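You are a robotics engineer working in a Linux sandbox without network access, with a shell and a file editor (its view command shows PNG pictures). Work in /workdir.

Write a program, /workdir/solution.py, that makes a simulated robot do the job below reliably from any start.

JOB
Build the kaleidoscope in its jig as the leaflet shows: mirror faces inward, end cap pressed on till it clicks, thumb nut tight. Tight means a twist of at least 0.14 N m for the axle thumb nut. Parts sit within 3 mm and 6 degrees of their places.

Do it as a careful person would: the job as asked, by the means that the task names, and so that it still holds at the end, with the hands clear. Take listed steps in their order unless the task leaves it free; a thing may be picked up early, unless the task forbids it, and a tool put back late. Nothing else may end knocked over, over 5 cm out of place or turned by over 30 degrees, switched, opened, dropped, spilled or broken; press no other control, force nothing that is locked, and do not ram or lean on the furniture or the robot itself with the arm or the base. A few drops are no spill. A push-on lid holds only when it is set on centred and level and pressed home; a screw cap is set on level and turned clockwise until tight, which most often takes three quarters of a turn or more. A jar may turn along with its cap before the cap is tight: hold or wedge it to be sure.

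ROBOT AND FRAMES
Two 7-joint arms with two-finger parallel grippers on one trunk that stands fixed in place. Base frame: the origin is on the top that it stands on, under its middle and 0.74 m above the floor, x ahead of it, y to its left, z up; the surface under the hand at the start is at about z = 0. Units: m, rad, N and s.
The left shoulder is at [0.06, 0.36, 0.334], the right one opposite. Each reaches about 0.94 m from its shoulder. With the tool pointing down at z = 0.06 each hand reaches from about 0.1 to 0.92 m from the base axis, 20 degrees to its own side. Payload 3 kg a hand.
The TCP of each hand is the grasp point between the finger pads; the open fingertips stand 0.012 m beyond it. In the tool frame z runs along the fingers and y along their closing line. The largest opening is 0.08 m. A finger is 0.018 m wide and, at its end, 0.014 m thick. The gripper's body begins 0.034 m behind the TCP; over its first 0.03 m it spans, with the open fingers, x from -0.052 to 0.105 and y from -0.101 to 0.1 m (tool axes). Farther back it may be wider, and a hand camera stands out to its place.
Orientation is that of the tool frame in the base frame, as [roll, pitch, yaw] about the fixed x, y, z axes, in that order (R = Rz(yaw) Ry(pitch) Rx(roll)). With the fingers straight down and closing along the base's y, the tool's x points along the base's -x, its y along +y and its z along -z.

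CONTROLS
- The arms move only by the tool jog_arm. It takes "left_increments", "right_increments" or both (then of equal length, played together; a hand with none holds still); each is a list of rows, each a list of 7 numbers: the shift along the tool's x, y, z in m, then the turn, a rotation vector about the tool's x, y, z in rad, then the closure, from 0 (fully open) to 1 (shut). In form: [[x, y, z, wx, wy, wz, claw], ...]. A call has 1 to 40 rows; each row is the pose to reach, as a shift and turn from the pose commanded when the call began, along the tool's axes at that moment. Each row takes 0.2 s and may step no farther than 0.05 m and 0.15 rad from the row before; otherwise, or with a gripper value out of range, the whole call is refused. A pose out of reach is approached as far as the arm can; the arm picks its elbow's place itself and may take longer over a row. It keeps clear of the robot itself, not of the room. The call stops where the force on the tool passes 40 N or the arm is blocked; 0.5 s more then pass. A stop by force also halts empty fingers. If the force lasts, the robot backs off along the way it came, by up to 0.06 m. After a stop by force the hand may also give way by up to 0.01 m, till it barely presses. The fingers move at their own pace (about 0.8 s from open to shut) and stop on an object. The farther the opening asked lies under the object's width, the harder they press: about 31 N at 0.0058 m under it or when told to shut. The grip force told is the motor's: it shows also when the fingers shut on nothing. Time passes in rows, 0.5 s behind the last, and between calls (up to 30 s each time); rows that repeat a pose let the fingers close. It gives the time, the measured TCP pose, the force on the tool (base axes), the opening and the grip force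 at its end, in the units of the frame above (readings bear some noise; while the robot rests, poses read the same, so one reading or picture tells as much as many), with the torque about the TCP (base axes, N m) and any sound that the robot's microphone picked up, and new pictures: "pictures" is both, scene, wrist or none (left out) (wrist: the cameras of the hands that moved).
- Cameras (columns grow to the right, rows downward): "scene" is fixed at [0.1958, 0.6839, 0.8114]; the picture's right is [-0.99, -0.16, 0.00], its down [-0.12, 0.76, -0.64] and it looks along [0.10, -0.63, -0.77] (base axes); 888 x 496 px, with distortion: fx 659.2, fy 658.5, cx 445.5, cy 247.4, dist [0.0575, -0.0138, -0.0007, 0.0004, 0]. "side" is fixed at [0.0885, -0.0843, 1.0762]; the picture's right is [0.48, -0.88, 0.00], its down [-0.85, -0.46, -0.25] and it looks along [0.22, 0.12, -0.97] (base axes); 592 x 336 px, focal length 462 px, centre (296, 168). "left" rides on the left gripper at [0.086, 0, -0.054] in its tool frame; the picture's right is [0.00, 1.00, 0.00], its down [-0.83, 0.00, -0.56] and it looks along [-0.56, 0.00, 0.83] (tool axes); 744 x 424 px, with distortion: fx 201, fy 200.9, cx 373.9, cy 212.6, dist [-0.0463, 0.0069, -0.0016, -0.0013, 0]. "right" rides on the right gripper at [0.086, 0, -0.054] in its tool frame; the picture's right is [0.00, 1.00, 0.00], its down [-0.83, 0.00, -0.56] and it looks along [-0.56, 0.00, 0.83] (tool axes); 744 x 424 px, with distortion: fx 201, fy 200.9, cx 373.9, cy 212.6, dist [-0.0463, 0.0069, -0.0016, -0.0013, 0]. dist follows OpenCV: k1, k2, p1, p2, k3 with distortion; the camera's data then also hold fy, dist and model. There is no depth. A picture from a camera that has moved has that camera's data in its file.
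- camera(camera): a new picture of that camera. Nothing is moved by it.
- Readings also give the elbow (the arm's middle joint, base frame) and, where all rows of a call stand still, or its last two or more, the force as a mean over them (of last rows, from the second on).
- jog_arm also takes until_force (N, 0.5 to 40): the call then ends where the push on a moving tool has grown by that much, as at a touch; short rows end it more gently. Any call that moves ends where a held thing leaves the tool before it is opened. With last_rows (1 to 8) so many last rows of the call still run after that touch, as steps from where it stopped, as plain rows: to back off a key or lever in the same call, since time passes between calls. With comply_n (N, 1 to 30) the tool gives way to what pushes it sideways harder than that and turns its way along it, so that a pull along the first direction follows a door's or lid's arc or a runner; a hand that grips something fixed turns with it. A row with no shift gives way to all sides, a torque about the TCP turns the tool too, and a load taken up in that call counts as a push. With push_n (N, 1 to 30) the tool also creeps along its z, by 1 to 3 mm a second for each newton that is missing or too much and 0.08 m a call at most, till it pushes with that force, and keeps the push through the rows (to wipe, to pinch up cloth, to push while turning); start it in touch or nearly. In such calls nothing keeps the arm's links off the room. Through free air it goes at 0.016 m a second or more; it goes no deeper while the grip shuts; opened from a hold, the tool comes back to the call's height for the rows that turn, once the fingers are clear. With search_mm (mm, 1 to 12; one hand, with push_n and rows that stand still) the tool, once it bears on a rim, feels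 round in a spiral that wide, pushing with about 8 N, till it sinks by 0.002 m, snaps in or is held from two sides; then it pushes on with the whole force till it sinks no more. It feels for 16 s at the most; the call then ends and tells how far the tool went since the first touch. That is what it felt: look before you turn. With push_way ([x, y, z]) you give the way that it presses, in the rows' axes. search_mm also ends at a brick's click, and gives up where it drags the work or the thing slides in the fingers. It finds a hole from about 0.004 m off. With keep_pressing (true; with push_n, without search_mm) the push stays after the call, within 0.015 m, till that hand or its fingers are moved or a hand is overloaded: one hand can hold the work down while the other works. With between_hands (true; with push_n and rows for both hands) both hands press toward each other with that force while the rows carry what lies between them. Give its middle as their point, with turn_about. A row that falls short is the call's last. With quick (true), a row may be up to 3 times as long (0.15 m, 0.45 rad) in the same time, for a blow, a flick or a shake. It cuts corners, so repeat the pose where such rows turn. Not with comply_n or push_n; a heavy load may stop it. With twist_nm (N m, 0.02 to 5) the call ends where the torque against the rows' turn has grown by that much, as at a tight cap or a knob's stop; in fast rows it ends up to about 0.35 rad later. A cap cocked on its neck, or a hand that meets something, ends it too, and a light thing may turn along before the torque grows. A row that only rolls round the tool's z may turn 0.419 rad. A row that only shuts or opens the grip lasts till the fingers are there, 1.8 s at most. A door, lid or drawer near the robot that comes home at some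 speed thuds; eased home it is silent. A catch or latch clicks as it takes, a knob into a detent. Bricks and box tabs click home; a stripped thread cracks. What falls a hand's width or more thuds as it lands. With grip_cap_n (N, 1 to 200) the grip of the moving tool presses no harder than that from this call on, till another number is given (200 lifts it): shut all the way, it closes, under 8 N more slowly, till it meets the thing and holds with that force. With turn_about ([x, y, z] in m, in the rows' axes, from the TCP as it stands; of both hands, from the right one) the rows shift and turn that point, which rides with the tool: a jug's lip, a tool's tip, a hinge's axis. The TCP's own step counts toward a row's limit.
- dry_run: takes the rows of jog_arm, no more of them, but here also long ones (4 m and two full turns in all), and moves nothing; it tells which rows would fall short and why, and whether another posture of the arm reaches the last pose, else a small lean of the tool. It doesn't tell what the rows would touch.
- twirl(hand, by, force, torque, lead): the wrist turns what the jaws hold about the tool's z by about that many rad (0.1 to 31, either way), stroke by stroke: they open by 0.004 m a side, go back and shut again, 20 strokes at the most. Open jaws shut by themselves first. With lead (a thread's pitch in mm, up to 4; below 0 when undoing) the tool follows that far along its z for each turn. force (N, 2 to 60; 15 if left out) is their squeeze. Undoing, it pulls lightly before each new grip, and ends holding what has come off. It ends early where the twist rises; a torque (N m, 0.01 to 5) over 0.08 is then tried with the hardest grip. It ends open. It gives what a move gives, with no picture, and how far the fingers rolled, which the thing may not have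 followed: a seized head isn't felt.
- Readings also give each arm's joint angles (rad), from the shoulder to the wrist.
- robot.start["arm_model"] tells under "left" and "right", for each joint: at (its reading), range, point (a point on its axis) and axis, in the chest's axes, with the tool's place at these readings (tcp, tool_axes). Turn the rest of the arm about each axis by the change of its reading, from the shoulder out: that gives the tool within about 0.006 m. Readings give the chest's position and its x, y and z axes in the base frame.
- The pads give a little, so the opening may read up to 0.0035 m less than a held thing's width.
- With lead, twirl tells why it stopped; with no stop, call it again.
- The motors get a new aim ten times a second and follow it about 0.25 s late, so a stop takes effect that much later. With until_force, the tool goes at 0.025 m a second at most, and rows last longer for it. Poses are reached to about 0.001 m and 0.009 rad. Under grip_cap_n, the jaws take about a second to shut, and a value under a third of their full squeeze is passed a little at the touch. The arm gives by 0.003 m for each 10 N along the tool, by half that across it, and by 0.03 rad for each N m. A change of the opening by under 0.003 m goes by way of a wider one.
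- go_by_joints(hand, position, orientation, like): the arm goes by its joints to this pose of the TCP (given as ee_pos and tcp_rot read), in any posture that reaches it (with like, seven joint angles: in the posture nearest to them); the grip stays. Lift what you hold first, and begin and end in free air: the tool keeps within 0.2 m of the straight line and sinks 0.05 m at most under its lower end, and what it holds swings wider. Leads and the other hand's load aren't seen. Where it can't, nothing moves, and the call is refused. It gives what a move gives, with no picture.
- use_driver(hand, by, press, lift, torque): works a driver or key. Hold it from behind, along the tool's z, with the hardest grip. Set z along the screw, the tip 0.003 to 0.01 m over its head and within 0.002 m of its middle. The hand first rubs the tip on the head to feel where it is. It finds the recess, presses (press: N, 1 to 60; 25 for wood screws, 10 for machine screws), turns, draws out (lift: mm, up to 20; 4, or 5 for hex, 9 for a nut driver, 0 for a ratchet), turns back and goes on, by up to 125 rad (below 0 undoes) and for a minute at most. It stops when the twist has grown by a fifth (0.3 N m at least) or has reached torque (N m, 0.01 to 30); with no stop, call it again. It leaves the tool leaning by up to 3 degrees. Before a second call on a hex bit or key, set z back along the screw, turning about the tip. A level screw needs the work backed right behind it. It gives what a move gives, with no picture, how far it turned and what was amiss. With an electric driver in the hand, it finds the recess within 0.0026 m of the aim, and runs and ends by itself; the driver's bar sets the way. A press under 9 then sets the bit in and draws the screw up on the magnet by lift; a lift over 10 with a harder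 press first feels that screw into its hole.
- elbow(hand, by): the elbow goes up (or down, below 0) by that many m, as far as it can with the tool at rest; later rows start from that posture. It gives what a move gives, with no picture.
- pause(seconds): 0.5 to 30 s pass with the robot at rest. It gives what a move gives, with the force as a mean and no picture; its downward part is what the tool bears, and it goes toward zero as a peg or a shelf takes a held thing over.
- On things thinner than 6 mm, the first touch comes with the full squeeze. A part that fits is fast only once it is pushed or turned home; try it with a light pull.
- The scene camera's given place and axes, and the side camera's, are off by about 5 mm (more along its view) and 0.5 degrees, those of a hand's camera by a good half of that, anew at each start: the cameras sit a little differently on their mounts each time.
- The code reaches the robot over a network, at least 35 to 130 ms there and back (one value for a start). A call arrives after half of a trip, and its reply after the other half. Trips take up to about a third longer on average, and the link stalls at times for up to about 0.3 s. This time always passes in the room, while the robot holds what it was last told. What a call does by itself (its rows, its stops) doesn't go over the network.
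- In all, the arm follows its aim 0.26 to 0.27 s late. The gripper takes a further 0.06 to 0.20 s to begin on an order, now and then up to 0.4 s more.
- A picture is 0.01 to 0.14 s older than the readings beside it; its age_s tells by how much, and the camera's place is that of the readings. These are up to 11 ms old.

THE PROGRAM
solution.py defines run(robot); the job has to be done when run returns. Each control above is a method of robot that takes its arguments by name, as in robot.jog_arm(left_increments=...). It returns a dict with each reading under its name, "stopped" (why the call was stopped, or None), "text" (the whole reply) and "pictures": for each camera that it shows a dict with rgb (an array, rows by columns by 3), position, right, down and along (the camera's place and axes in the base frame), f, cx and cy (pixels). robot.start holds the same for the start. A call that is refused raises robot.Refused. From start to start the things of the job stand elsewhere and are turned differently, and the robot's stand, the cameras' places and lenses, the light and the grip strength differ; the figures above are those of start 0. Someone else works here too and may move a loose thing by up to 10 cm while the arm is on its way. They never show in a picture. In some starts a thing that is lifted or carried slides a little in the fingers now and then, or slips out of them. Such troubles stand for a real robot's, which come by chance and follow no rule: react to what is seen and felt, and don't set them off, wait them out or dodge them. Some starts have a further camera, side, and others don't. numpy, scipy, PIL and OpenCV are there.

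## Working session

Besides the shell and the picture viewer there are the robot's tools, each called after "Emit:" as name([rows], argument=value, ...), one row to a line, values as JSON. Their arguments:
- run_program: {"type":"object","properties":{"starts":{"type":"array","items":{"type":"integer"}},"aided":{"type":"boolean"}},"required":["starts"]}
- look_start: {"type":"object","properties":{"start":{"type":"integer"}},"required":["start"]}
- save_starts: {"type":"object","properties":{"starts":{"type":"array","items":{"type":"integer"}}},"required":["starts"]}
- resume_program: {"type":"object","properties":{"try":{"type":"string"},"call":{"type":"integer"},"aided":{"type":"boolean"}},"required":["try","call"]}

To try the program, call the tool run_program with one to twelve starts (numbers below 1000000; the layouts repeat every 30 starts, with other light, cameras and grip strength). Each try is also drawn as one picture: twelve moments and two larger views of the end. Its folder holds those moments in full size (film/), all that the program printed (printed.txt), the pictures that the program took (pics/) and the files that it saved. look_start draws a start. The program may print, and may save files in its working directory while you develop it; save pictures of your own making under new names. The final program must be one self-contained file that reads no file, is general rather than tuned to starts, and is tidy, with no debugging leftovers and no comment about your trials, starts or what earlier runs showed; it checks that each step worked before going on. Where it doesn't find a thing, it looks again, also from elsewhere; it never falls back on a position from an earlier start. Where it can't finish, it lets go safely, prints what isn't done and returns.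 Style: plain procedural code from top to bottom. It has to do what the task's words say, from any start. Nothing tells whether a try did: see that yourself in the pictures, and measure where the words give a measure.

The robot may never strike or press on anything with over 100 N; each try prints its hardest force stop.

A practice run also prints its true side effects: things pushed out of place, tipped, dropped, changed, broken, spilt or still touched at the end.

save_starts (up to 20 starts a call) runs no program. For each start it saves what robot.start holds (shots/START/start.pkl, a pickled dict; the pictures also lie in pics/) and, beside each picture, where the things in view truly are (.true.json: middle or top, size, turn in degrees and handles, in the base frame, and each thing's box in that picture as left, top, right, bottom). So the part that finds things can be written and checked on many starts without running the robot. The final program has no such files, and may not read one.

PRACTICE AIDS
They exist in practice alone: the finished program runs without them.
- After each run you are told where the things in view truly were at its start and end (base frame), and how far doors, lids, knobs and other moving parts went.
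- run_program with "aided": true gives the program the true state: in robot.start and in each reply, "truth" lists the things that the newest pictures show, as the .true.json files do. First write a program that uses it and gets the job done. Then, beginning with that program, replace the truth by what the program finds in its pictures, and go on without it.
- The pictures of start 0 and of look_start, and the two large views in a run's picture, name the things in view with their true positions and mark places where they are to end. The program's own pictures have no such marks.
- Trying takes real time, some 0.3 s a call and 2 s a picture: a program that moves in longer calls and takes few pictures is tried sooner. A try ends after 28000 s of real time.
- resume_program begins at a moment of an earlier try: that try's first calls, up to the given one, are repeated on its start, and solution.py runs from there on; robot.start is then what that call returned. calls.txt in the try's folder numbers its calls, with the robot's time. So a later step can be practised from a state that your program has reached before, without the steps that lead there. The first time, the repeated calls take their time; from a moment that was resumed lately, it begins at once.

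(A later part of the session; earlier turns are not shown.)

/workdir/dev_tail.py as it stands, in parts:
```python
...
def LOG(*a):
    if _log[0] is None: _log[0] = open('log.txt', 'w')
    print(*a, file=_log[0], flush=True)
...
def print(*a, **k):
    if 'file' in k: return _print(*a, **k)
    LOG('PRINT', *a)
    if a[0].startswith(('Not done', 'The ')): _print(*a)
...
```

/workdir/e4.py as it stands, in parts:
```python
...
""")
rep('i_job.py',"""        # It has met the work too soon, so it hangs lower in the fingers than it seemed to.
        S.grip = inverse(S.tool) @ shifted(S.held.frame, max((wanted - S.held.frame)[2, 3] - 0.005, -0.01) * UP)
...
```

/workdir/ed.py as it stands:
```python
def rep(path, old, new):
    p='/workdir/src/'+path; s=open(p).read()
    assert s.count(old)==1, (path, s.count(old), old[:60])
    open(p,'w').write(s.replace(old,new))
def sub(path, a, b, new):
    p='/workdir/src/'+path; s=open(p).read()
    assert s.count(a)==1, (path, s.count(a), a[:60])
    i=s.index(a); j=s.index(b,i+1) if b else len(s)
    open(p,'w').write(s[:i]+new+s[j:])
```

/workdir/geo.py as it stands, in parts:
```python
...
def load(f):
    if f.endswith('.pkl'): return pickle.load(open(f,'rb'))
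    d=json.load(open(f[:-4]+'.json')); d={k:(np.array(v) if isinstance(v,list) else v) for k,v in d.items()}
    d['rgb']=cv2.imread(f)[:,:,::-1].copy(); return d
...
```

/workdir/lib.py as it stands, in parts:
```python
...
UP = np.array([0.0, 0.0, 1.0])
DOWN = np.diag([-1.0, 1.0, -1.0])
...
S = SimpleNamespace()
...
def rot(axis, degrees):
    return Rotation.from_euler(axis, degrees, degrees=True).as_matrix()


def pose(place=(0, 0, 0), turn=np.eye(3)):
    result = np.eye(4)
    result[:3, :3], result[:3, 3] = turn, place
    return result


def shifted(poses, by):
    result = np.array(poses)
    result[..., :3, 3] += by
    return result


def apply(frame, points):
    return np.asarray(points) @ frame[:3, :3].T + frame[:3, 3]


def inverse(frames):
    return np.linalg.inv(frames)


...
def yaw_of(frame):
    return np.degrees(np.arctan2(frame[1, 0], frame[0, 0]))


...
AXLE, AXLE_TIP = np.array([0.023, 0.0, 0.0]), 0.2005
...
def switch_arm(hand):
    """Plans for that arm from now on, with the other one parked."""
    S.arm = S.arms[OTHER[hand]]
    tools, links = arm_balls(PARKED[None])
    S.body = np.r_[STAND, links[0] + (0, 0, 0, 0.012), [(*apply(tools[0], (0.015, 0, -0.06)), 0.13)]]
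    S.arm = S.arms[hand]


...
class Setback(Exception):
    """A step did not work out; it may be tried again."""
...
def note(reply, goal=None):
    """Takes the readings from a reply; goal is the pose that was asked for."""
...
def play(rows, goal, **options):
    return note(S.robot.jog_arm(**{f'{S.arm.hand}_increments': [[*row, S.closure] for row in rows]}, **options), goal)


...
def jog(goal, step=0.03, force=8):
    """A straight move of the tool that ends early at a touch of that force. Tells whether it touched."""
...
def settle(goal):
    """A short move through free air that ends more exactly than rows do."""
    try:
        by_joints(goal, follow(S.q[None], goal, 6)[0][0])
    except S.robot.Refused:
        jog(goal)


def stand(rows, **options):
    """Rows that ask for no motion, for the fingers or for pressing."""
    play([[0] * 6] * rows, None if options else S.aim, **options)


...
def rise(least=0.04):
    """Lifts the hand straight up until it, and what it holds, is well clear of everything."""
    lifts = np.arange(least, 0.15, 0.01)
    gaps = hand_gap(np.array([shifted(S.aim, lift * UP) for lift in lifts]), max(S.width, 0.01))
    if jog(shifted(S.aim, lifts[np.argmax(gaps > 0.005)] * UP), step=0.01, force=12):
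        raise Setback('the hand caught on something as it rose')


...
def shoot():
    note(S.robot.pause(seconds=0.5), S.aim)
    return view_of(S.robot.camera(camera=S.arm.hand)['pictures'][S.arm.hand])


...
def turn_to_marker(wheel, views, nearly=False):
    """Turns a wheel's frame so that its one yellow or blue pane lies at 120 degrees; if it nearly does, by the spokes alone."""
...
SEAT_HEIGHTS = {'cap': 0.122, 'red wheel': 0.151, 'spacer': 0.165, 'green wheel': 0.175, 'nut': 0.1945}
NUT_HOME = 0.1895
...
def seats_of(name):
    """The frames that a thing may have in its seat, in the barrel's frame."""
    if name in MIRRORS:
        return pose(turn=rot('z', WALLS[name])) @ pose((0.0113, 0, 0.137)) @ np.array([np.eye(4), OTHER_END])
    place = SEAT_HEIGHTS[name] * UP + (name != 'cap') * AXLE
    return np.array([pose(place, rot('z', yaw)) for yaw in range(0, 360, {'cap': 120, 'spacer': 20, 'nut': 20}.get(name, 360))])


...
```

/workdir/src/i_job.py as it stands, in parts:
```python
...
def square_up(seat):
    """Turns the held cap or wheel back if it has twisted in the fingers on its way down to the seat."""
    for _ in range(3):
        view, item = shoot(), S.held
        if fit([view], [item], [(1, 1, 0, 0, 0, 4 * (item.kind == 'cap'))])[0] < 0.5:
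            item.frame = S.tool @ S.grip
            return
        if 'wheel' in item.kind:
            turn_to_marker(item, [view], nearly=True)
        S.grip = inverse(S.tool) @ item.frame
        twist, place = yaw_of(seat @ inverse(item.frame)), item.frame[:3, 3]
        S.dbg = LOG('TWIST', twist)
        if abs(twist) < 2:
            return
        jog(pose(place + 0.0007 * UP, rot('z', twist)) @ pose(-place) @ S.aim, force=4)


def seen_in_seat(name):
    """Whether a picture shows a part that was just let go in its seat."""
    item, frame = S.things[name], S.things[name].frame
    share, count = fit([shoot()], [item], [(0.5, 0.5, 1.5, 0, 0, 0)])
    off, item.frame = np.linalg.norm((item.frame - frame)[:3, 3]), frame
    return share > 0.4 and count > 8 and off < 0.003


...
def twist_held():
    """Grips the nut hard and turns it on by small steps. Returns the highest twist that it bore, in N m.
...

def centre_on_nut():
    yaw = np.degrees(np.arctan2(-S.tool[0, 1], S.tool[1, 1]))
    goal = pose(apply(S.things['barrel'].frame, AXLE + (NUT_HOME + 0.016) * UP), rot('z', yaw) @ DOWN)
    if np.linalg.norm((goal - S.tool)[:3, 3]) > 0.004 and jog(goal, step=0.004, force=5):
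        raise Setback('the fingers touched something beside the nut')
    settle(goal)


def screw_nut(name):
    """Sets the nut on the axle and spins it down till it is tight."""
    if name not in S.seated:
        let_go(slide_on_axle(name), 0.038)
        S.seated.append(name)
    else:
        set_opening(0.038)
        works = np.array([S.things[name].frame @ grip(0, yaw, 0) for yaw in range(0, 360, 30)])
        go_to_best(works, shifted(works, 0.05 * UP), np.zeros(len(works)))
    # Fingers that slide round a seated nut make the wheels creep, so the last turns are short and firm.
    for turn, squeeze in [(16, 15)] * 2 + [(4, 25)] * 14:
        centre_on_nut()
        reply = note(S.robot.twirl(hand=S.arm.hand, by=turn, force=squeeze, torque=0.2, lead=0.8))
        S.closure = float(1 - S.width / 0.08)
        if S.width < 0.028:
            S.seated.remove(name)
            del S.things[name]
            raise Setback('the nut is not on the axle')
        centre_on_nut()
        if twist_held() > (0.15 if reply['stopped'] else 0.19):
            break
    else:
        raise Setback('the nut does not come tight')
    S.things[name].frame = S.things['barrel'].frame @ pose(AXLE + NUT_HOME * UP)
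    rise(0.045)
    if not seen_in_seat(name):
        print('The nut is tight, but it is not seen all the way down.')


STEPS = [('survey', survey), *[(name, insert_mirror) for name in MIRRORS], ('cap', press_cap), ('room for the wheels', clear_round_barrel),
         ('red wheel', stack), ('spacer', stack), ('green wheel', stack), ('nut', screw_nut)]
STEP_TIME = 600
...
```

```bash
cd /workdir; cat > e_tmp.py <<'E'
from ed import *
sub('i_job.py', "def centre_on_nut():", "def screw_nut(name):", '''def centre_on_axle(height):
    """Sets the tool straight over the axle at that height."""
    yaw = np.degrees(np.arctan2(-S.tool[0, 1], S.tool[1, 1]))
    goal = pose(apply(S.things['barrel'].frame, AXLE + height * UP), rot('z', yaw) @ DOWN)
    if np.linalg.norm((goal - S.tool)[:3, 3]) > 0.004 and jog(goal, step=0.004, force=5):
        raise Setback('the fingers touched something beside the nut')
    settle(goal)


''')
sub('i_job.py', "        centre_on_nut()\n        reply", "STEPS = [", '''        centre_on_axle(NUT_HOME + 0.016)
        reply = note(S.robot.twirl(hand=S.arm.hand, by=turn, force=squeeze, torque=0.2, lead=0.8))
        S.closure = float(1 - S.width / 0.08)
        if S.width < 0.028:
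            S.seated.remove(name)
            del S.things[name]
            raise Setback('the nut is not on the axle')
        centre_on_axle(NUT_HOME + 0.016)
        twist = twist_held()
        if twist > (0.15 if reply['stopped'] else 0.19):
            break
    else:
        raise Setback('the nut does not come tight')
    S.things[name].frame = S.things['barrel'].frame @ pose(AXLE + NUT_HOME * UP)
    rise(0.045)
    print(f'The nut is tight at {twist:.2f} N m' + ('.' if seen_in_seat(name) else ', but it is not seen all the way down.'))


def turn_wheels(degrees):
    """Turns the wheels on their axle, with a fingertip resting on the upper one on each side of the nut."""
    centre_on_axle(SEAT_HEIGHTS['green wheel'] + 0.021)
    if not jog(shifted(S.aim, -0.009 * UP), step=0.001, force=2):
        raise Setback('the fingertips have missed the wheel')
    stand(3, push_n=2)
    play([[0, 0, 0, 0, 0, -np.radians(degrees) * share] for share in (0.25, 0.5, 0.75, 1, 1)], None, push_n=2)
    rise(0.06)


def straighten_wheels(_):
    """Looks whether the wheels have crept round while the nut was turned, and if so turns them back."""
    wheel, seat = S.things['green wheel'], S.things['barrel'].frame @ seats_of('green wheel')[0]
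    for _ in range(4):
        turn_to_marker(wheel, [shoot()], nearly=True)
        twist = yaw_of(seat @ inverse(wheel.frame))
        S.dbg = LOG('TWIST', twist)
        if abs(twist) < 2.5:
            return
        turn_wheels(twist)
    raise Setback('the wheels do not turn back')


''')
rep('i_job.py', "('nut', screw_nut)]", "('nut', screw_nut), ('wheels straight', straighten_wheels)]")
E
python e_tmp.py; ./build.sh; cat > x_nut.py <<'E'
def truth(tag):
    r = S.robot.camera(camera='scene')
    LOG('TRUTH', tag, [(t['name'][:5], t['centre'], t['yaw'], t['tilt']) for t in r.get('truth') or [] if t['centre'][2] > .15])
def _run(robot):
    st = pickle.load(open('/workdir/runs/052_start123/state_nut.pkl', 'rb'))[0]
    vars(S).update(st); S.robot = robot; switch_arm('right'); note(robot.start); S.closure = float(1 - S.width / 0.08)
    S.things['nut'].frame = S.things['barrel'].frame @ pose(AXLE + NUT_HOME * UP); S.seated.append('nut')
    truth('start')
    for k in range(5):
        if k: centre_on_axle(NUT_HOME + 0.016)
        reply = note(S.robot.twirl(hand=S.arm.hand, by=4, force=25, torque=0.2, lead=0.8))
        S.closure = float(1 - S.width / 0.08)
        truth('twirl')
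        centre_on_axle(NUT_HOME + 0.016)
        t = twist_held(); LOG('TW', t)
        if t > (0.15 if reply['stopped'] else 0.19): break
    rise(0.045); truth('tight')
    straighten_wheels(0); truth('straight')
    turn_wheels(10); truth('turned 10')
    straighten_wheels(0); truth('straight')
    turn_wheels(-5); truth('turned -5')
    straighten_wheels(0); truth('straight')
    centre_on_axle(NUT_HOME + 0.016); LOG('TW', twist_held()); rise(0.045); truth('end')
E
echo '{"exp":"x_nut.py"}' > dev.json
```

```text
(no output)
```

Emit:
resume_program(try="054_start133", call=345, aided=true)

```text
start 133: the program ran to its end; ended at 877 s after 91 calls; force stops 0; side effects: none; picture: runs/056_start133/film.png
truly, at the start (base frame, m): mirror strip middle [0.349, 0.0, 0.077], turned -90.0 degrees; mirror strip middle [0.349, 0.065, 0.077], turned -90.0 degrees; mirror strip middle [0.349, 0.13, 0.077], turned -90.0 degrees; red colour wheel middle [0.47, -0.451, 0.019], turned 137.0 degrees; green colour wheel middle [0.323, -0.221, 0.019], turned -169.0 degrees; black spacer middle [0.218, -0.396, 0.017], turned 125.0 degrees; brass end cap middle [0.232, -0.089, 0.024], turned -77.0 degrees; axle thumb nut middle [0.294, -0.469, 0.019], turned 34.0 degrees; kaleidoscope barrel middle [0.367, -0.13, 0.106], turned -90.0 degrees; kaleidoscope leaflet middle [0.68, -0.035, 0.133], turned -88.0 degrees; kaleidoscope work board middle [0.37, -0.13, 0.021], turned -90.0 degrees
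truly, at the end (base frame, m): red colour wheel middle [0.393, -0.13, 0.158], turned -88.0 degrees; green colour wheel middle [0.393, -0.13, 0.182], turned -98.0 degrees; brass end cap middle [0.374, -0.137, 0.134], turned 30.0 degrees; axle thumb nut middle [0.393, -0.13, 0.197], turned -167.0 degrees; kaleidoscope barrel middle [0.367, -0.13, 0.106], turned -91.0 degrees; kaleidoscope work board middle [0.37, -0.13, 0.021], turned -90.0 degrees; kaleidoscope leaflet middle [0.68, -0.035, 0.133], turned -88.0 degrees
```

```bash
cd /workdir; sed 's/\] \[[^]]*\] w/] w/' runs/056_start133/log.txt | grep -v " PIC \|go_R" | sed 's/  */ /g; s/\[0.39[0-9], -0.13[0-9]*, /[/g' | cut -c1-200
```

```text
TRUTH start [('red c', [0.158], -88.0, 0), ('green', [0.182], -89.0, 0), ('axle ', [0.197], -163.0, 0)]
 2 twiR t753/24 [ 393.8 -129.9 204.8] w37.6 F [-0.4, -1.3, 0.2] -0.04 {'by': 4, 'force': 25, 'torque': 0.2, 'lead': 0.8} {'fingers rolled': 0.035, 'strokes': 2} STOP the twist at the wrist rose to the
TRUTH twirl [('red c', [0.158], -87.0, 0), ('green', [0.182], -88.0, 0), ('axle ', [0.197], -166.0, 0)]
 5 jogR t756/29 [ 393. -129.4 205.7] w23.9 F [0.2, -0.9, -0.4] 0.02 
 6 jogR t757/31 [ 393.3 -129.6 205.6] w23.9 F [0.8, -3.0, 2.5] 0.2 {'until_force': 15} 
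 7 jogR t758/33 [ 393.3 -129.6 205.6] w23.9 F [-0.6, -2.4, 2.7] 0.21 
 8 jogR t759/35 [ 393.3 -130.1 205.5] w23.9 F [0.6, -1.3, 0.3] 0.24 {'until_force': 15} 
 9 jogR t760/37 [ 393.3 -130.1 205.5] w23.9 F [0.7, -1.7, -0.3] 0.24 
 10 jogR t762/39 [ 393.3 -130.1 205.5] w37.6 F [-0.6, -1.4, 0.4] 0.01 
TW 0.24
 11 jogR t765/41 [ 392.9 -129.7 251.4] w37.6 F [-0.9, -0.3, -0.2] 0.03 {'until_force': 12} 
TRUTH tight [('red c', [0.158], -88.0, 0), ('green', [0.182], -89.0, 0), ('axle ', [0.197], -167.0, 0)]
TWIST -8.923780934570829
 15 jogR t770/47 [ 393.2 -130.6 196.4] w37.6 F [0.0, 0.6, 0.5] 0.0 {'until_force': 5} 
 17 jogR t773/50 [ 393. -129.3 192.2] w37.6 F [0.2, 0.2, 0.3] 0.01 {'until_force': 2} STOP stopped in row 7 (right hand): touch
 18 jogR t774/53 [ 393.2 -129.3 192.2] w37.6 F [0.2, -0.3, 2.7] -0.01 {'push_n': 2} 
 19 jogR t776/57 [ 393.3 -129. 192.2] w37.6 F [-0.3, 0.1, 2.4] 0.0 {'push_n': 2} 
 20 jogR t779/60 [ 393.7 -129.5 251.3] w37.6 F [0.2, 0.6, 0.0] 0.03 {'until_force': 12} 
TWIST -1.3701526730993554
TRUTH straight [('red c', [0.158], -88.0, 0), ('green', [0.182], -96.0, 0), ('axle ', [0.197], -167.0, 0)]
 24 jogR t784/65 [ 391.9 -129.7 195.2] w37.6 F [0.4, 1.0, 0.1] -0.03 {'until_force': 5} 
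 26 jogR t787/68 [ 393.2 -129.7 192.4] w37.6 F [-0.2, 0.7, 0.3] 0.03 {'until_force': 2} STOP stopped in row 6 (right hand): touch
 27 jogR t788/71 [ 393.4 -129.7 192.4] w37.6 F [0.0, 0.4, 1.9] -0.02 {'push_n': 2} 
 28 jogR t790/76 [ 393.5 -129.2 192.4] w37.6 F [0.2, -1.1, 3.0] -0.03 {'push_n': 2} 
 29 jogR t793/79 [ 392.6 -130.5 251.7] w37.6 F [-0.4, 0.3, -0.8] -0.03 {'until_force': 12} 
TRUTH turned 10 [('red c', [0.158], -88.0, 0), ('green', [0.182], -87.0, 0), ('axle ', [0.197], -167.0, 0)]
TWIST -10.23015074441882
 33 jogR t798/84 [ 393. -130.6 195.7] w37.6 F [0.3, 0.1, -0.7] 0.03 {'until_force': 5} 
 35 jogR t801/87 [ 393.5 -129.8 192. ] w37.6 F [-0.6, -0.2, 1.1] 0.03 {'until_force': 2} STOP stopped in row 6 (right hand): touch
 36 jogR t802/90 [ 393.4 -130.3 192. ] w37.6 F [-0.4, -0.4, 2.3] 0.01 {'push_n': 2} 
 37 jogR t804/95 [ 393.5 -130.2 192. ] w37.6 F [-0.7, -0.1, 1.9] 0.0 {'push_n': 2} 
 38 jogR t807/98 [ 392.8 -130.1 251.3] w37.6 F [-1.4, 0.0, -1.0] 0.02 {'until_force': 12} 
TWIST -1.8249927540151116
TRUTH straight [('red c', [0.158], -88.0, 0), ('green', [0.182], -96.0, 0), ('axle ', [0.197], -167.0, 0)]
 42 jogR t812/103 [ 393.4 -129.3 195.1] w37.6 F [0.5, -0.4, 0.7] 0.01 {'until_force': 5} 
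 44 jogR t815/106 [ 393. -130.1 192.1] w37.6 F [0.5, 0.3, 0.5] -0.01 {'until_force': 2} STOP stopped in row 6 (right hand): touch
 45 jogR t816/109 [ 393.4 -130.1 192.1] w37.6 F [0.4, -0.4, 2.7] -0.03 {'push_n': 2} 
 46 jogR t818/113 [ 394. -130. 192.4] w37.6 F [0.3, -0.7, 3.1] 0.0 {'push_n': 2} 
 47 jogR t821/116 [ 393.5 -129.4 251.6] w37.6 F [0.3, 0.5, 0.3] 0.02 {'until_force': 12} 
TRUTH turned -5 [('red c', [0.158], -88.0, 0), ('green', [0.182], -101.0, 0), ('axle ', [0.197], -167.0, 0)]
TWIST 3.5997512442026665
 51 jogR t827/121 [ 392.9 -130.3 194.9] w37.6 F [0.4, 0.1, -0.5] -0.01 {'until_force': 5} 
 53 jogR t829/124 [ 393.4 -129.7 192.2] w37.6 F [0.6, 0.3, 0.5] 0.01 {'until_force': 2} STOP stopped in row 6 (right hand): touch
 54 jogR t830/127 [ 393.6 -129.7 192.2] w37.6 F [-0.9, -0.5, 2.6] 0.01 {'push_n': 2} 
 55 jogR t832/131 [ 393.1 -128.7 192.2] w37.6 F [0.2, -0.1, 3.6] 0.01 {'push_n': 2} 
 56 jogR t835/134 [ 393.3 -128.8 251.2] w37.6 F [0.1, 0.1, 0.0] 0.0 {'until_force': 12} 
TWIST -0.39405901228611945
TRUTH straight [('red c', [0.158], -88.0, 0), ('green', [0.182], -97.0, 0), ('axle ', [0.197], -167.0, 0)]
 60 jogR t840/139 [ 392.4 -130.8 204. ] w37.6 F [-0.5, 0.0, 0.1] 0.07 {'until_force': 5} 
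 62 jogR t843/142 [ 393.2 -129.8 205.3] w24.6 F [1.1, -0.2, 0.1] 0.01 
 63 jogR t844/144 [ 393.2 -129.9 205.3] w24.6 F [0.3, -1.5, 0.4] 0.11 {'until_force': 15} 
 64 jogR t845/145 [ 393.2 -129.9 205.3] w24.6 F [0.2, -1.1, 1.2] 0.11 
 65 jogR t846/147 [ 393.2 -130.1 205.3] w24.6 F [0.8, -0.3, -0.4] 0.04 {'until_force': 15} 
 66 jogR t847/149 [ 393.2 -130.1 205.3] w24.6 F [0.3, -0.6, 0.4] 0.11 
 67 jogR t848/150 [ 393.2 -130.2 205.3] w24.6 F [0.3, 0.3, -1.3] 0.08 {'until_force': 15} 
 68 jogR t849/152 [ 393.2 -130.2 205.3] w24.6 F [-0.5, -1.3, 0.2] 0.1 
 69 jogR t850/153 [ 393.7 -129.8 205.3] w24.6 F [-0.2, -1.9, 0.9] 0.07 {'until_force': 15} 
 70 jogR t851/155 [ 393.7 -129.8 205.3] w24.6 F [-0.2, -1.4, -0.3] 0.05 
 71 jogR t852/157 [ 392.8 -129.2 205.4] w23.9 F [0.3, -0.5, 0.3] 0.08 {'until_force': 15} 
 72 jogR t853/158 [ 392.8 -129.2 205.3] w23.9 F [0.4, -0.4, 0.6] 0.04 
 73 jogR t854/160 [ 392.8 -129.3 205.3] w23.8 F [-0.8, -1.1, -0.4] 0.0 {'until_force': 15} 
 74 jogR t856/162 [ 392.8 -129.3 205.3] w23.8 F [0.1, -0.1, -0.1] 0.06 
 75 jogR t856/163 [ 392.8 -129.4 205.3] w23.7 F [-1.0, -1.2, 0.1] 0.0 {'until_force': 15} 
 76 jogR t858/165 [ 392.8 -129.4 205.3] w23.7 F [-0.2, 0.0, -0.2] 0.03 
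 77 jogR t859/167 [ 392.7 -129.6 205.3] w23.9 F [0.9, -0.8, 0.0] -0.01 {'until_force': 15} 
 78 jogR t860/168 [ 392.8 -129.6 205.3] w23.9 F [0.1, -0.8, -0.2] 0.02 
 79 jogR t862/171 [ 392.7 -129.6 205.3] w23.8 F [-0.2, -0.8, 1.3] 0.0 {'until_force': 15} 
 80 jogR t863/173 [ 392.7 -129.6 205.3] w23.8 F [-0.1, 0.4, -0.9] -0.04 
 81 jogR t864/175 [ 392.5 -129.7 205.5] w23.8 F [-0.8, -0.3, -2.5] 0.04 {'until_force': 15} 
 82 jogR t865/177 [ 392.5 -129.7 205.5] w23.8 F [-0.7, -0.6, -3.3] 0.02 
 83 jogR t866/179 [ 392.5 -129.7 205.7] w23.8 F [-0.2, 0.2, -2.6] 0.13 {'until_force': 15} 
 84 jogR t867/181 [ 392.4 -129.7 205.7] w23.8 F [-0.1, 0.0, -2.9] 0.13 
 85 jogR t868/183 [ 393. -129.6 205.9] w23.8 F [0.5, -0.7, -0.4] 0.16 {'until_force': 15} 
 86 jogR t869/185 [ 392.9 -129.7 205.8] w23.8 F [-0.2, -0.3, -0.4] 0.14 
 87 jogR t870/186 [ 392.8 -129.7 205.9] w23.8 F [-0.4, 0.4, 0.3] 0.23 {'until_force': 15} 
 88 jogR t871/188 [ 392.7 -129.7 206. ] w23.8 F [-0.5, -0.4, 0.3] 0.23 
 89 jogR t874/191 [ 393. -129.5 206. ] w37.9 F [0.6, -0.2, -0.8] 0.0 
TW 0.23
 90 jogR t876/192 [ 394.2 -130.5 250.8] w37.9 F [0.2, 0.4, 0.0] -0.02 {'until_force': 12} 
TRUTH end [('red c', [0.158], -88.0, 0), ('green', [0.182], -98.0, 0), ('axle ', [0.197], -167.0, 0)]
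END real 194 cpu 2
```

```bash
cd /workdir; echo '{}' > dev.json; cat > e_tmp.py <<'E'
from ed import *
sub('i_job.py', "def turn_wheels(degrees):", "STEPS = [", "")
rep('i_job.py', ", ('wheels straight', straighten_wheels)]", "]")
rep('i_job.py', '''def centre_on_axle(height):
    """Sets the tool straight over the axle at that height."""
''', '''def centre_on_nut():
''')
rep('i_job.py', "AXLE + height * UP), rot('z', yaw)", "AXLE + (NUT_HOME + 0.016) * UP), rot('z', yaw)")
s=open('src/i_job.py').read().replace("centre_on_axle(NUT_HOME + 0.016)","centre_on_nut()"); open('src/i_job.py','w').write(s)
rep('i_job.py', "[(16, 15)] * 2 + [(4, 25)] * 14", "[(16, 15), (12, 25)] + [(5, 25)] * 12")
rep('i_job.py', "if abs(twist) < 2:", "if abs(twist) < 1.6:")
E
python e_tmp.py; ./build.sh final; sed -n '/^def twist_held/,/^STEP_TIME/p' solution.py; grep -c "LOG\|dbg" solution.py; python -m pyflakes solution.py 2>&1 | head; cp -r src src_1315; cp solution.py final_1315.py
```

```text
def twist_held():
    """Grips the nut hard and turns it on by small steps. Returns the highest twist that it bore, in N m.

    The pads slide over the corners of its rim, so one that resists is turned until they must have come onto its flats.
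    """
    set_opening(0)
    twists = [0.0]
    while len(twists) < (24 if max(twists) > 0.07 else 4) and max(twists) < 0.22:
        jog(S.aim @ pose(turn=rot('z', 1.5)), force=15)
        twist = reading('moment')[2]
        stand(2)
        twists.append((twist + reading('moment')[2]) / 2)
    set_opening(0.038)
    return max(twists)


def centre_on_nut():
    yaw = np.degrees(np.arctan2(-S.tool[0, 1], S.tool[1, 1]))
    goal = pose(apply(S.things['barrel'].frame, AXLE + (NUT_HOME + 0.016) * UP), rot('z', yaw) @ DOWN)
    if np.linalg.norm((goal - S.tool)[:3, 3]) > 0.004 and jog(goal, step=0.004, force=5):
        raise Setback('the fingers touched something beside the nut')
    settle(goal)


def screw_nut(name):
    """Sets the nut on the axle and spins it down till it is tight."""
    if name not in S.seated:
        let_go(slide_on_axle(name), 0.038)
        S.seated.append(name)
    else:
        set_opening(0.038)
        works = np.array([S.things[name].frame @ grip(0, yaw, 0) for yaw in range(0, 360, 30)])
        go_to_best(works, shifted(works, 0.05 * UP), np.zeros(len(works)))
    # Fingers that slide round a seated nut make the wheels creep, so the last turns are short and firm.
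    for turn, squeeze in [(16, 15), (12, 25)] + [(5, 25)] * 12:
        centre_on_nut()
        reply = note(S.robot.twirl(hand=S.arm.hand, by=turn, force=squeeze, torque=0.2, lead=0.8))
        S.closure = float(1 - S.width / 0.08)
        if S.width < 0.028:
            S.seated.remove(name)
            del S.things[name]
            raise Setback('the nut is not on the axle')
        centre_on_nut()
        twist = twist_held()
        if twist > (0.15 if reply['stopped'] else 0.19):
            break
    else:
        raise Setback('the nut does not come tight')
    S.things[name].frame = S.things['barrel'].frame @ pose(AXLE + NUT_HOME * UP)
    rise(0.045)
    print(f'The nut is tight at {twist:.2f} N m' + ('.' if seen_in_seat(name) else ', but it is not seen all the way down.'))


STEPS = [('survey', survey), *[(name, insert_mirror) for name in MIRRORS], ('cap', press_cap), ('room for the wheels', clear_round_barrel),
         ('red wheel', stack), ('spacer', stack), ('green wheel', stack), ('nut', screw_nut)]
STEP_TIME = 600
0
python3.13: No module named pyflakes
```

Emit:
run_program(starts=[145,146,147,148,149,150,163,165,159,153,161,170])

```text
start 145: the program ran to its end; ended at 675 s after 338 calls; force stops 0; side effects: none; picture: runs/057_start145/film.png
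truly, at the start (base frame, m): mirror strip middle [0.349, 0.15, 0.077], turned -90.0 degrees; mirror strip middle [0.349, 0.215, 0.077], turned -90.0 degrees; mirror strip middle [0.349, 0.28, 0.077], turned -90.0 degrees; red colour wheel middle [0.479, -0.096, 0.019], turned 145.0 degrees; green colour wheel middle [0.269, -0.338, 0.019], turned -147.0 degrees; black spacer middle [0.223, -0.07, 0.017], turned -104.0 degrees; brass end cap middle [0.243, 0.141, 0.024], turned -57.0 degrees; axle thumb nut middle [0.501, -0.226, 0.019], turned -82.0 degrees; kaleidoscope leaflet middle [0.675, -0.036, 0.133], turned -91.0 degrees; kaleidoscope barrel middle [0.367, 0.02, 0.106], turned -90.0 degrees
truly, at the end (base frame, m): mirror strip middle [0.382, 0.02, 0.076], turned -90.0 degrees; mirror strip middle [0.364, 0.009, 0.076], turned 150.0 degrees; mirror strip middle [0.364, 0.03, 0.076], turned 30.0 degrees; red colour wheel middle [0.392, 0.02, 0.158], turned -91.0 degrees; green colour wheel middle [0.392, 0.02, 0.182], turned -91.0 degrees; brass end cap middle [0.374, 0.013, 0.134], turned 29.0 degrees; axle thumb nut middle [0.393, 0.02, 0.197], turned -122.0 degrees
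The nut is tight at 0.23 N m.
The kaleidoscope is built.

start 146: the program ran to its end; ended at 713 s after 351 calls; force stops 0; side effects: none; picture: runs/057_start146/film.png
truly, at the start (base frame, m): mirror strip middle [0.349, 0.05, 0.077], turned -90.0 degrees; mirror strip middle [0.349, 0.115, 0.077], turned -90.0 degrees; mirror strip middle [0.349, 0.18, 0.077], turned -90.0 degrees; red colour wheel middle [0.504, -0.328, 0.019], turned 124.0 degrees; green colour wheel middle [0.311, -0.196, 0.019], turned 117.0 degrees; black spacer middle [0.38, -0.019, 0.017], turned 47.0 degrees; brass end cap middle [0.495, -0.134, 0.024], turned 116.0 degrees; axle thumb nut middle [0.214, -0.179, 0.019], turned -71.0 degrees; kaleidoscope leaflet middle [0.679, -0.08, 0.133], turned -90.0 degrees; kaleidoscope barrel middle [0.367, -0.08, 0.106], turned -90.0 degrees
truly, at the end (base frame, m): mirror strip middle [0.365, -0.07, 0.076], turned 29.0 degrees; red colour wheel middle [0.393, -0.08, 0.158], turned -93.0 degrees; green colour wheel middle [0.393, -0.08, 0.182], turned -92.0 degrees; brass end cap middle [0.362, -0.08, 0.134], turned -91.0 degrees; axle thumb nut middle [0.393, -0.08, 0.197], turned -72.0 degrees
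The nut is tight at 0.23 N m.
The kaleidoscope is built.

start 147: the program ran to its end; ended at 746 s after 356 calls; force stops 0; side effects: none; picture: runs/057_start147/film.png
truly, at the start (base frame, m): mirror strip middle [0.299, 0.1, 0.077], turned -90.0 degrees; mirror strip middle [0.299, 0.165, 0.077], turned -90.0 degrees; mirror strip middle [0.299, 0.23, 0.077], turned -90.0 degrees; red colour wheel middle [0.454, -0.156, 0.019], turned 15.0 degrees; green colour wheel middle [0.205, -0.258, 0.019], turned 173.0 degrees; black spacer middle [0.275, -0.215, 0.017], turned -131.0 degrees; brass end cap middle [0.429, 0.118, 0.024], turned 101.0 degrees; axle thumb nut middle [0.411, -0.005, 0.019], turned 57.0 degrees; kaleidoscope leaflet middle [0.626, 0.0, 0.133], turned -91.0 degrees; kaleidoscope barrel middle [0.317, -0.03, 0.106], turned -90.0 degrees; kaleidoscope work board middle [0.32, -0.03, 0.021], turned -90.0 degrees
truly, at the end (base frame, m): mirror strip middle [0.332, -0.03, 0.076], turned -91.0 degrees; mirror strip middle [0.314, -0.04, 0.076], turned 149.0 degrees; mirror strip middle [0.315, -0.019, 0.076], turned 29.0 degrees; red colour wheel middle [0.343, -0.031, 0.158], turned -92.0 degrees; green colour wheel middle [0.343, -0.031, 0.182], turned -90.0 degrees; brass end cap middle [0.324, -0.037, 0.134], turned 29.0 degrees; axle thumb nut middle [0.343, -0.03, 0.197], turned 86.0 degrees
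cap: the cap does not lie as it did
The nut is tight at 0.28 N m.
The kaleidoscope is built.

start 148: the program ran to its end; ended at 754 s after 377 calls; force stops 0; side effects: none; picture: runs/057_start148/film.png
truly, at the start (base frame, m): mirror strip middle [0.349, 0.05, 0.077], turned -90.0 degrees; mirror strip middle [0.349, 0.115, 0.077], turned -90.0 degrees; mirror strip middle [0.349, 0.18, 0.077], turned -90.0 degrees; red colour wheel middle [0.311, -0.433, 0.019], turned 118.0 degrees; green colour wheel middle [0.221, -0.308, 0.019], turned -129.0 degrees; black spacer middle [0.401, -0.007, 0.017], turned 18.0 degrees; brass end cap middle [0.305, 0.13, 0.024], turned 89.0 degrees; axle thumb nut middle [0.423, -0.138, 0.019], turned -9.0 degrees; kaleidoscope leaflet middle [0.679, -0.051, 0.133], turned -90.0 degrees; kaleidoscope barrel middle [0.367, -0.08, 0.106], turned -90.0 degrees
truly, at the end (base frame, m): mirror strip middle [0.381, -0.08, 0.076], turned -91.0 degrees; mirror strip middle [0.363, -0.09, 0.076], turned 149.0 degrees; mirror strip middle [0.363, -0.07, 0.076], turned 29.0 degrees; red colour wheel middle [0.392, -0.08, 0.158], turned -91.0 degrees; green colour wheel middle [0.393, -0.08, 0.182], turned -92.0 degrees; brass end cap middle [0.361, -0.08, 0.134], turned -91.0 degrees; axle thumb nut middle [0.393, -0.08, 0.197], turned -20.0 degrees
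The nut is tight at 0.27 N m.
The kaleidoscope is built.

start 149: the program ran to its end; ended at 699 s after 324 calls; force stops 0; side effects: none; picture: runs/057_start149/film.png
truly, at the start (base frame, m): mirror strip middle [0.349, 0.0, 0.077], turned -90.0 degrees; mirror strip middle [0.349, 0.065, 0.077], turned -90.0 degrees; mirror strip middle [0.349, 0.13, 0.077], turned -90.0 degrees; red colour wheel middle [0.479, -0.301, 0.019], turned 41.0 degrees; green colour wheel middle [0.35, -0.237, 0.019], turned 148.0 degrees; black spacer middle [0.276, 0.018, 0.017], turned -58.0 degrees; brass end cap middle [0.222, -0.088, 0.024], turned 21.0 degrees; axle thumb nut middle [0.339, -0.411, 0.019], turned -39.0 degrees; kaleidoscope leaflet middle [0.662, -0.159, 0.133], turned -89.0 degrees; kaleidoscope barrel middle [0.367, -0.13, 0.106], turned -90.0 degrees; kaleidoscope work board middle [0.37, -0.13, 0.021], turned -90.0 degrees
truly, at the end (base frame, m): mirror strip middle [0.382, -0.13, 0.076], turned -91.0 degrees; mirror strip middle [0.364, -0.14, 0.076], turned 150.0 degrees; mirror strip middle [0.364, -0.119, 0.076], turned 30.0 degrees; red colour wheel middle [0.393, -0.13, 0.158], turned -93.0 degrees; green colour wheel middle [0.393, -0.13, 0.182], turned -93.0 degrees; brass end cap middle [0.374, -0.123, 0.134], turned 148.0 degrees; axle thumb nut middle [0.393, -0.13, 0.197], turned 79.0 degrees
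The nut is tight at 0.25 N m.
The kaleidoscope is built.

start 150: the program ran to its end; ended at 796 s after 396 calls; force stops 0; side effects: none; picture: runs/057_start150/film.png
truly, at the start (base frame, m): mirror strip middle [0.299, 0.2, 0.077], turned -90.0 degrees; mirror strip middle [0.299, 0.265, 0.077], turned -90.0 degrees; mirror strip middle [0.299, 0.33, 0.077], turned -90.0 degrees; red colour wheel middle [0.404, -0.181, 0.019], turned -122.0 degrees; green colour wheel middle [0.243, -0.295, 0.018], turned 57.0 degrees; black spacer middle [0.408, 0.086, 0.017], turned 41.0 degrees; brass end cap middle [0.352, 0.173, 0.024], turned -109.0 degrees; axle thumb nut middle [0.245, 0.033, 0.019], turned 123.0 degrees; kaleidoscope leaflet middle [0.622, 0.023, 0.133], turned -88.0 degrees; kaleidoscope barrel middle [0.317, 0.07, 0.106], turned -90.0 degrees
truly, at the end (base frame, m): mirror strip middle [0.331, 0.069, 0.076], turned -90.0 degrees; mirror strip middle [0.314, 0.059, 0.076], turned 150.0 degrees; mirror strip middle [0.314, 0.08, 0.076], turned 30.0 degrees; red colour wheel middle [0.404, -0.181, 0.019], turned -122.0 degrees; green colour wheel middle [0.243, -0.295, 0.018], turned 57.0 degrees; black spacer middle [0.408, 0.086, 0.017], turned 41.0 degrees; brass end cap middle [0.05, 0.037, 0.014], turned -133.0 degrees; axle thumb nut middle [0.245, 0.033, 0.019], turned 123.0 degrees
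cap: the part has slipped out of the fingers
cap: the cap is not to be found
cap: the cap is not to be found
cap: the cap seems to be out of reach
cap: the cap seems to be out of reach
cap: the cap seems to be out of reach
cap: the cap seems to be out of reach
cap: the cap seems to be out of reach
cap: the cap seems to be out of reach
cap: the cap seems to be out of reach
cap: the cap seems to be out of reach
cap: the cap seems to be out of reach
cap: the cap seems to be out of reach
cap: the cap seems to be out of reach
cap: the cap seems to be out of reach
cap: the cap seems to be out of reach
cap: the cap seems to be out of reach
cap: the cap seems to be out of reach
cap: the cap seems to be out of reach
cap: the cap seems to be out of reach
Not done: cap, room for the wheels, red wheel, spacer, green wheel, nut

start 163: the program ran to its end; ended at 783 s after 383 calls; force stops 0; side effects: none; picture: runs/057_start163/film.png
truly, at the start (base frame, m): mirror strip middle [0.349, 0.0, 0.077], turned -90.0 degrees; mirror strip middle [0.349, 0.065, 0.077], turned -90.0 degrees; mirror strip middle [0.349, 0.13, 0.077], turned -90.0 degrees; red colour wheel middle [0.47, -0.451, 0.019], turned 137.0 degrees; green colour wheel middle [0.323, -0.221, 0.019], turned -169.0 degrees; black spacer middle [0.218, -0.396, 0.017], turned 125.0 degrees; brass end cap middle [0.232, -0.089, 0.024], turned -77.0 degrees; axle thumb nut middle [0.294, -0.469, 0.019], turned 34.0 degrees; kaleidoscope leaflet middle [0.68, -0.035, 0.133], turned -88.0 degrees; kaleidoscope barrel middle [0.367, -0.13, 0.106], turned -90.0 degrees; kaleidoscope work board middle [0.37, -0.13, 0.021], turned -90.0 degrees
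truly, at the end (base frame, m): mirror strip middle [0.381, -0.13, 0.076], turned -91.0 degrees; mirror strip middle [0.363, -0.14, 0.076], turned 150.0 degrees; mirror strip middle [0.363, -0.12, 0.076], turned 29.0 degrees; red colour wheel middle [0.392, -0.13, 0.158], turned -92.0 degrees; green colour wheel middle [0.392, -0.13, 0.182], turned -91.0 degrees; brass end cap middle [0.374, -0.137, 0.134], turned 30.0 degrees; axle thumb nut middle [0.393, -0.13, 0.197], turned -86.0 degrees
The nut is tight at 0.30 N m.
The kaleidoscope is built.

start 165: the program ran to its end; ended at 937 s after 663 calls; force stops 0; side effects: none; picture: runs/057_start165/film.png
truly, at the start (base frame, m): mirror strip middle [0.299, 0.0, 0.077], turned -90.0 degrees; mirror strip middle [0.299, 0.065, 0.077], turned -90.0 degrees; mirror strip middle [0.299, 0.13, 0.077], turned -90.0 degrees; red colour wheel middle [0.243, -0.402, 0.019], turned -112.0 degrees; green colour wheel middle [0.199, -0.161, 0.019], turned -13.0 degrees; black spacer middle [0.175, -0.071, 0.017], turned -168.0 degrees; brass end cap middle [0.424, -0.085, 0.024], turned 65.0 degrees; axle thumb nut middle [0.141, -0.435, 0.012], turned -90.0 degrees; kaleidoscope leaflet middle [0.618, -0.055, 0.133], turned -95.0 degrees; kaleidoscope barrel middle [0.317, -0.13, 0.106], turned -90.0 degrees; kaleidoscope work board middle [0.32, -0.13, 0.021], turned -90.0 degrees
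truly, at the end (base frame, m): mirror strip middle [0.332, -0.13, 0.076], turned -90.0 degrees; mirror strip middle [0.314, -0.14, 0.076], turned 150.0 degrees; mirror strip middle [0.314, -0.119, 0.076], turned 30.0 degrees; red colour wheel middle [0.343, -0.129, 0.158], turned -90.0 degrees; green colour wheel middle [0.343, -0.129, 0.182], turned -91.0 degrees; brass end cap middle [0.324, -0.122, 0.134], turned 151.0 degrees; axle thumb nut middle [0.141, -0.435, 0.012], turned -90.0 degrees
nut: the arm fell short in a straight move
nut: the arm fell short in a straight move
nut: the arm fell short in a straight move
nut: the arm fell short in a straight move
nut: the arm fell short in a straight move
nut: the arm fell short in a straight move
nut: the arm fell short in a straight move
nut: the arm fell short in a straight move
nut: the arm fell short in a straight move
nut: the arm fell short in a straight move
nut: the arm fell short in a straight move
nut: the arm fell short in a straight move
nut: the arm fell short in a straight move
nut: the arm fell short in a straight move
nut: the arm fell short in a straight move
nut: the arm fell short in a straight move
nut: the arm fell short in a straight move
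nut: the arm fell short in a straight move
nut: the arm fell short in a straight move
nut: the arm fell short in a straight move
nut: the arm fell short in a straight move
nut: the arm fell short in a straight move
nut: the arm fell short in a straight move
nut: the arm fell short in a straight move
nut: the arm fell short in a straight move
nut: the arm fell short in a straight move
nut: the arm fell short in a straight move
nut: the arm fell short in a straight move
nut: the arm fell short in a straight move
nut: the arm fell short in a straight move
nut: the arm fell short in a straight move
nut: the arm fell short in a straight move
nut: the arm fell short in a straight move
nut: the arm fell short in a straight move
nut: the arm fell short in a straight move
nut: the arm fell short in a straight move
nut: the arm fell short in a straight move
nut: the arm fell short in a straight move
nut: the arm fell short in a straight move
nut: the arm fell short in a straight move
parking: the arm fell short in a straight move
Not done: nut

start 159: the program ran to its end; ended at 795 s after 398 calls; force stops 0; side effects: none; picture: runs/057_start159/film.png
truly, at the start (base frame, m): mirror strip middle [0.349, 0.05, 0.077], turned -90.0 degrees; mirror strip middle [0.349, 0.115, 0.077], turned -90.0 degrees; mirror strip middle [0.349, 0.18, 0.077], turned -90.0 degrees; red colour wheel middle [0.191, -0.139, 0.016], turned -162.0 degrees; green colour wheel middle [0.346, -0.359, 0.019], turned 43.0 degrees; black spacer middle [0.32, -0.459, 0.006], turned -17.0 degrees; brass end cap middle [0.463, -0.391, 0.024], turned -124.0 degrees; axle thumb nut middle [0.231, -0.396, 0.019], turned -9.0 degrees; kaleidoscope leaflet middle [0.661,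 -0.155, 0.133], turned -89.0 degrees; kaleidoscope barrel middle [0.367, -0.08, 0.106], turned -90.0 degrees; kaleidoscope work board middle [0.37, -0.08, 0.021], turned -90.0 degrees
truly, at the end (base frame, m): mirror strip middle [0.382, -0.08, 0.076], turned -91.0 degrees; mirror strip middle [0.364, -0.09, 0.076], turned 149.0 degrees; mirror strip middle [0.364, -0.069, 0.076], turned 29.0 degrees; red colour wheel middle [0.393, -0.08, 0.158], turned -93.0 degrees; green colour wheel middle [0.393, -0.08, 0.182], turned -91.0 degrees; brass end cap middle [0.374, -0.087, 0.134], turned 29.0 degrees; axle thumb nut middle [0.393, -0.08, 0.197], turned 81.0 degrees
spacer: the spacer does not lie as it did
The nut is tight at 0.34 N m.
The kaleidoscope is built.

start 153: the program ran to its end; ended at 840 s after 443 calls; force stops 0; side effects: none; picture: runs/057_start153/film.png
truly, at the start (base frame, m): mirror strip middle [0.349, 0.0, 0.077], turned -90.0 degrees; mirror strip middle [0.349, 0.065, 0.077], turned -90.0 degrees; mirror strip middle [0.349, 0.13, 0.077], turned -90.0 degrees; red colour wheel middle [0.29, -0.325, 0.019], turned 88.0 degrees; green colour wheel middle [0.258, -0.043, 0.019], turned -96.0 degrees; black spacer middle [0.191, -0.334, 0.005], turned 74.0 degrees; brass end cap middle [0.507, -0.166, 0.024], turned 43.0 degrees; axle thumb nut middle [0.484, -0.252, 0.019], turned 160.0 degrees; kaleidoscope leaflet middle [0.673, -0.111, 0.133], turned -87.0 degrees; kaleidoscope barrel middle [0.367, -0.13, 0.106], turned -90.0 degrees
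truly, at the end (base frame, m): mirror strip middle [0.382, -0.13, 0.076], turned -91.0 degrees; mirror strip middle [0.363, -0.14, 0.076], turned 149.0 degrees; mirror strip middle [0.364, -0.12, 0.076], turned 29.0 degrees; red colour wheel middle [0.393, -0.131, 0.158], turned -90.0 degrees; green colour wheel middle [0.393, -0.13, 0.182], turned -91.0 degrees; brass end cap middle [0.374, -0.123, 0.134], turned 149.0 degrees; axle thumb nut middle [0.393, -0.13, 0.197], turned -140.0 degrees
cap: the cap does not lie as it did
spacer: the spacer does not lie as it did
spacer: the spacer does not lie as it did
The nut is tight at 0.28 N m.
The kaleidoscope is built.

start 161: the program ran to its end; ended at 715 s after 356 calls; force stops 0; side effects: none; picture: runs/057_start161/film.png
truly, at the start (base frame, m): mirror strip middle [0.299, 0.2, 0.077], turned -90.0 degrees; mirror strip middle [0.299, 0.265, 0.077], turned -90.0 degrees; mirror strip middle [0.299, 0.33, 0.077], turned -90.0 degrees; red colour wheel middle [0.149, -0.097, 0.017], turned -63.0 degrees; green colour wheel middle [0.229, -0.253, 0.019], turned 111.0 degrees; black spacer middle [0.433, 0.039, 0.017], turned -149.0 degrees; brass end cap middle [0.262, -0.076, 0.024], turned -56.0 degrees; axle thumb nut middle [0.162, -0.005, 0.019], turned 142.0 degrees; kaleidoscope leaflet middle [0.62, 0.008, 0.133], turned -92.0 degrees; kaleidoscope barrel middle [0.317, 0.07, 0.106], turned -90.0 degrees; kaleidoscope work board middle [0.32, 0.07, 0.021], turned -90.0 degrees
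truly, at the end (base frame, m): mirror strip middle [0.331, 0.071, 0.076], turned -90.0 degrees; mirror strip middle [0.313, 0.06, 0.076], turned 149.0 degrees; mirror strip middle [0.313, 0.08, 0.076], turned 30.0 degrees; red colour wheel middle [0.343, 0.07, 0.158], turned -91.0 degrees; green colour wheel middle [0.343, 0.07, 0.182], turned -91.0 degrees; brass end cap middle [0.314, 0.07, 0.134], turned -92.0 degrees; axle thumb nut middle [0.342, 0.07, 0.197], turned -157.0 degrees
The nut is tight at 0.23 N m.
The kaleidoscope is built.

start 170: the program ran to its end; ended at 907 s after 424 calls; force stops 0; side effects: none; picture: runs/057_start170/film.png
truly, at the start (base frame, m): mirror strip middle [0.299, 0.0, 0.077], turned -90.0 degrees; mirror strip middle [0.299, 0.065, 0.077], turned -90.0 degrees; mirror strip middle [0.299, 0.13, 0.077], turned -90.0 degrees; red colour wheel middle [0.236, -0.281, 0.019], turned 100.0 degrees; green colour wheel middle [0.407, -0.263, 0.019], turned 92.0 degrees; black spacer middle [0.339, -0.477, 0.017], turned -82.0 degrees; brass end cap middle [0.262, -0.488, 0.024], turned -73.0 degrees; axle thumb nut middle [0.451, -0.182, 0.019], turned 23.0 degrees; kaleidoscope leaflet middle [0.618, -0.125, 0.133], turned -92.0 degrees; kaleidoscope barrel middle [0.317, -0.13, 0.106], turned -90.0 degrees; kaleidoscope work board middle [0.32, -0.13, 0.021], turned -90.0 degrees
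truly, at the end (base frame, m): mirror strip middle [0.332, -0.13, 0.076], turned -90.0 degrees; mirror strip middle [0.315, -0.14, 0.076], turned 150.0 degrees; mirror strip middle [0.314, -0.119, 0.076], turned 30.0 degrees; red colour wheel middle [0.236, -0.281, 0.019], turned 100.0 degrees; green colour wheel middle [0.407, -0.263, 0.019], turned 92.0 degrees; black spacer middle [0.339, -0.477, 0.017], turned -82.0 degrees; brass end cap middle [0.316, -0.109, 0.138], turned 149.0 degrees; axle thumb nut middle [0.45, -0.181, 0.019], turned 25.0 degrees
cap: the part has slipped out of the fingers
cap: the part has slipped out of the fingers
cap: the cap does not lie as it did
cap: the part has slipped out of the fingers
cap: the cap is not to be found
cap: the cap is not to be found
cap: the cap is not to be found
cap: the cap is not to be found
cap: the cap is not to be found
Not done: cap, room for the wheels, red wheel, spacer, green wheel, nut
```

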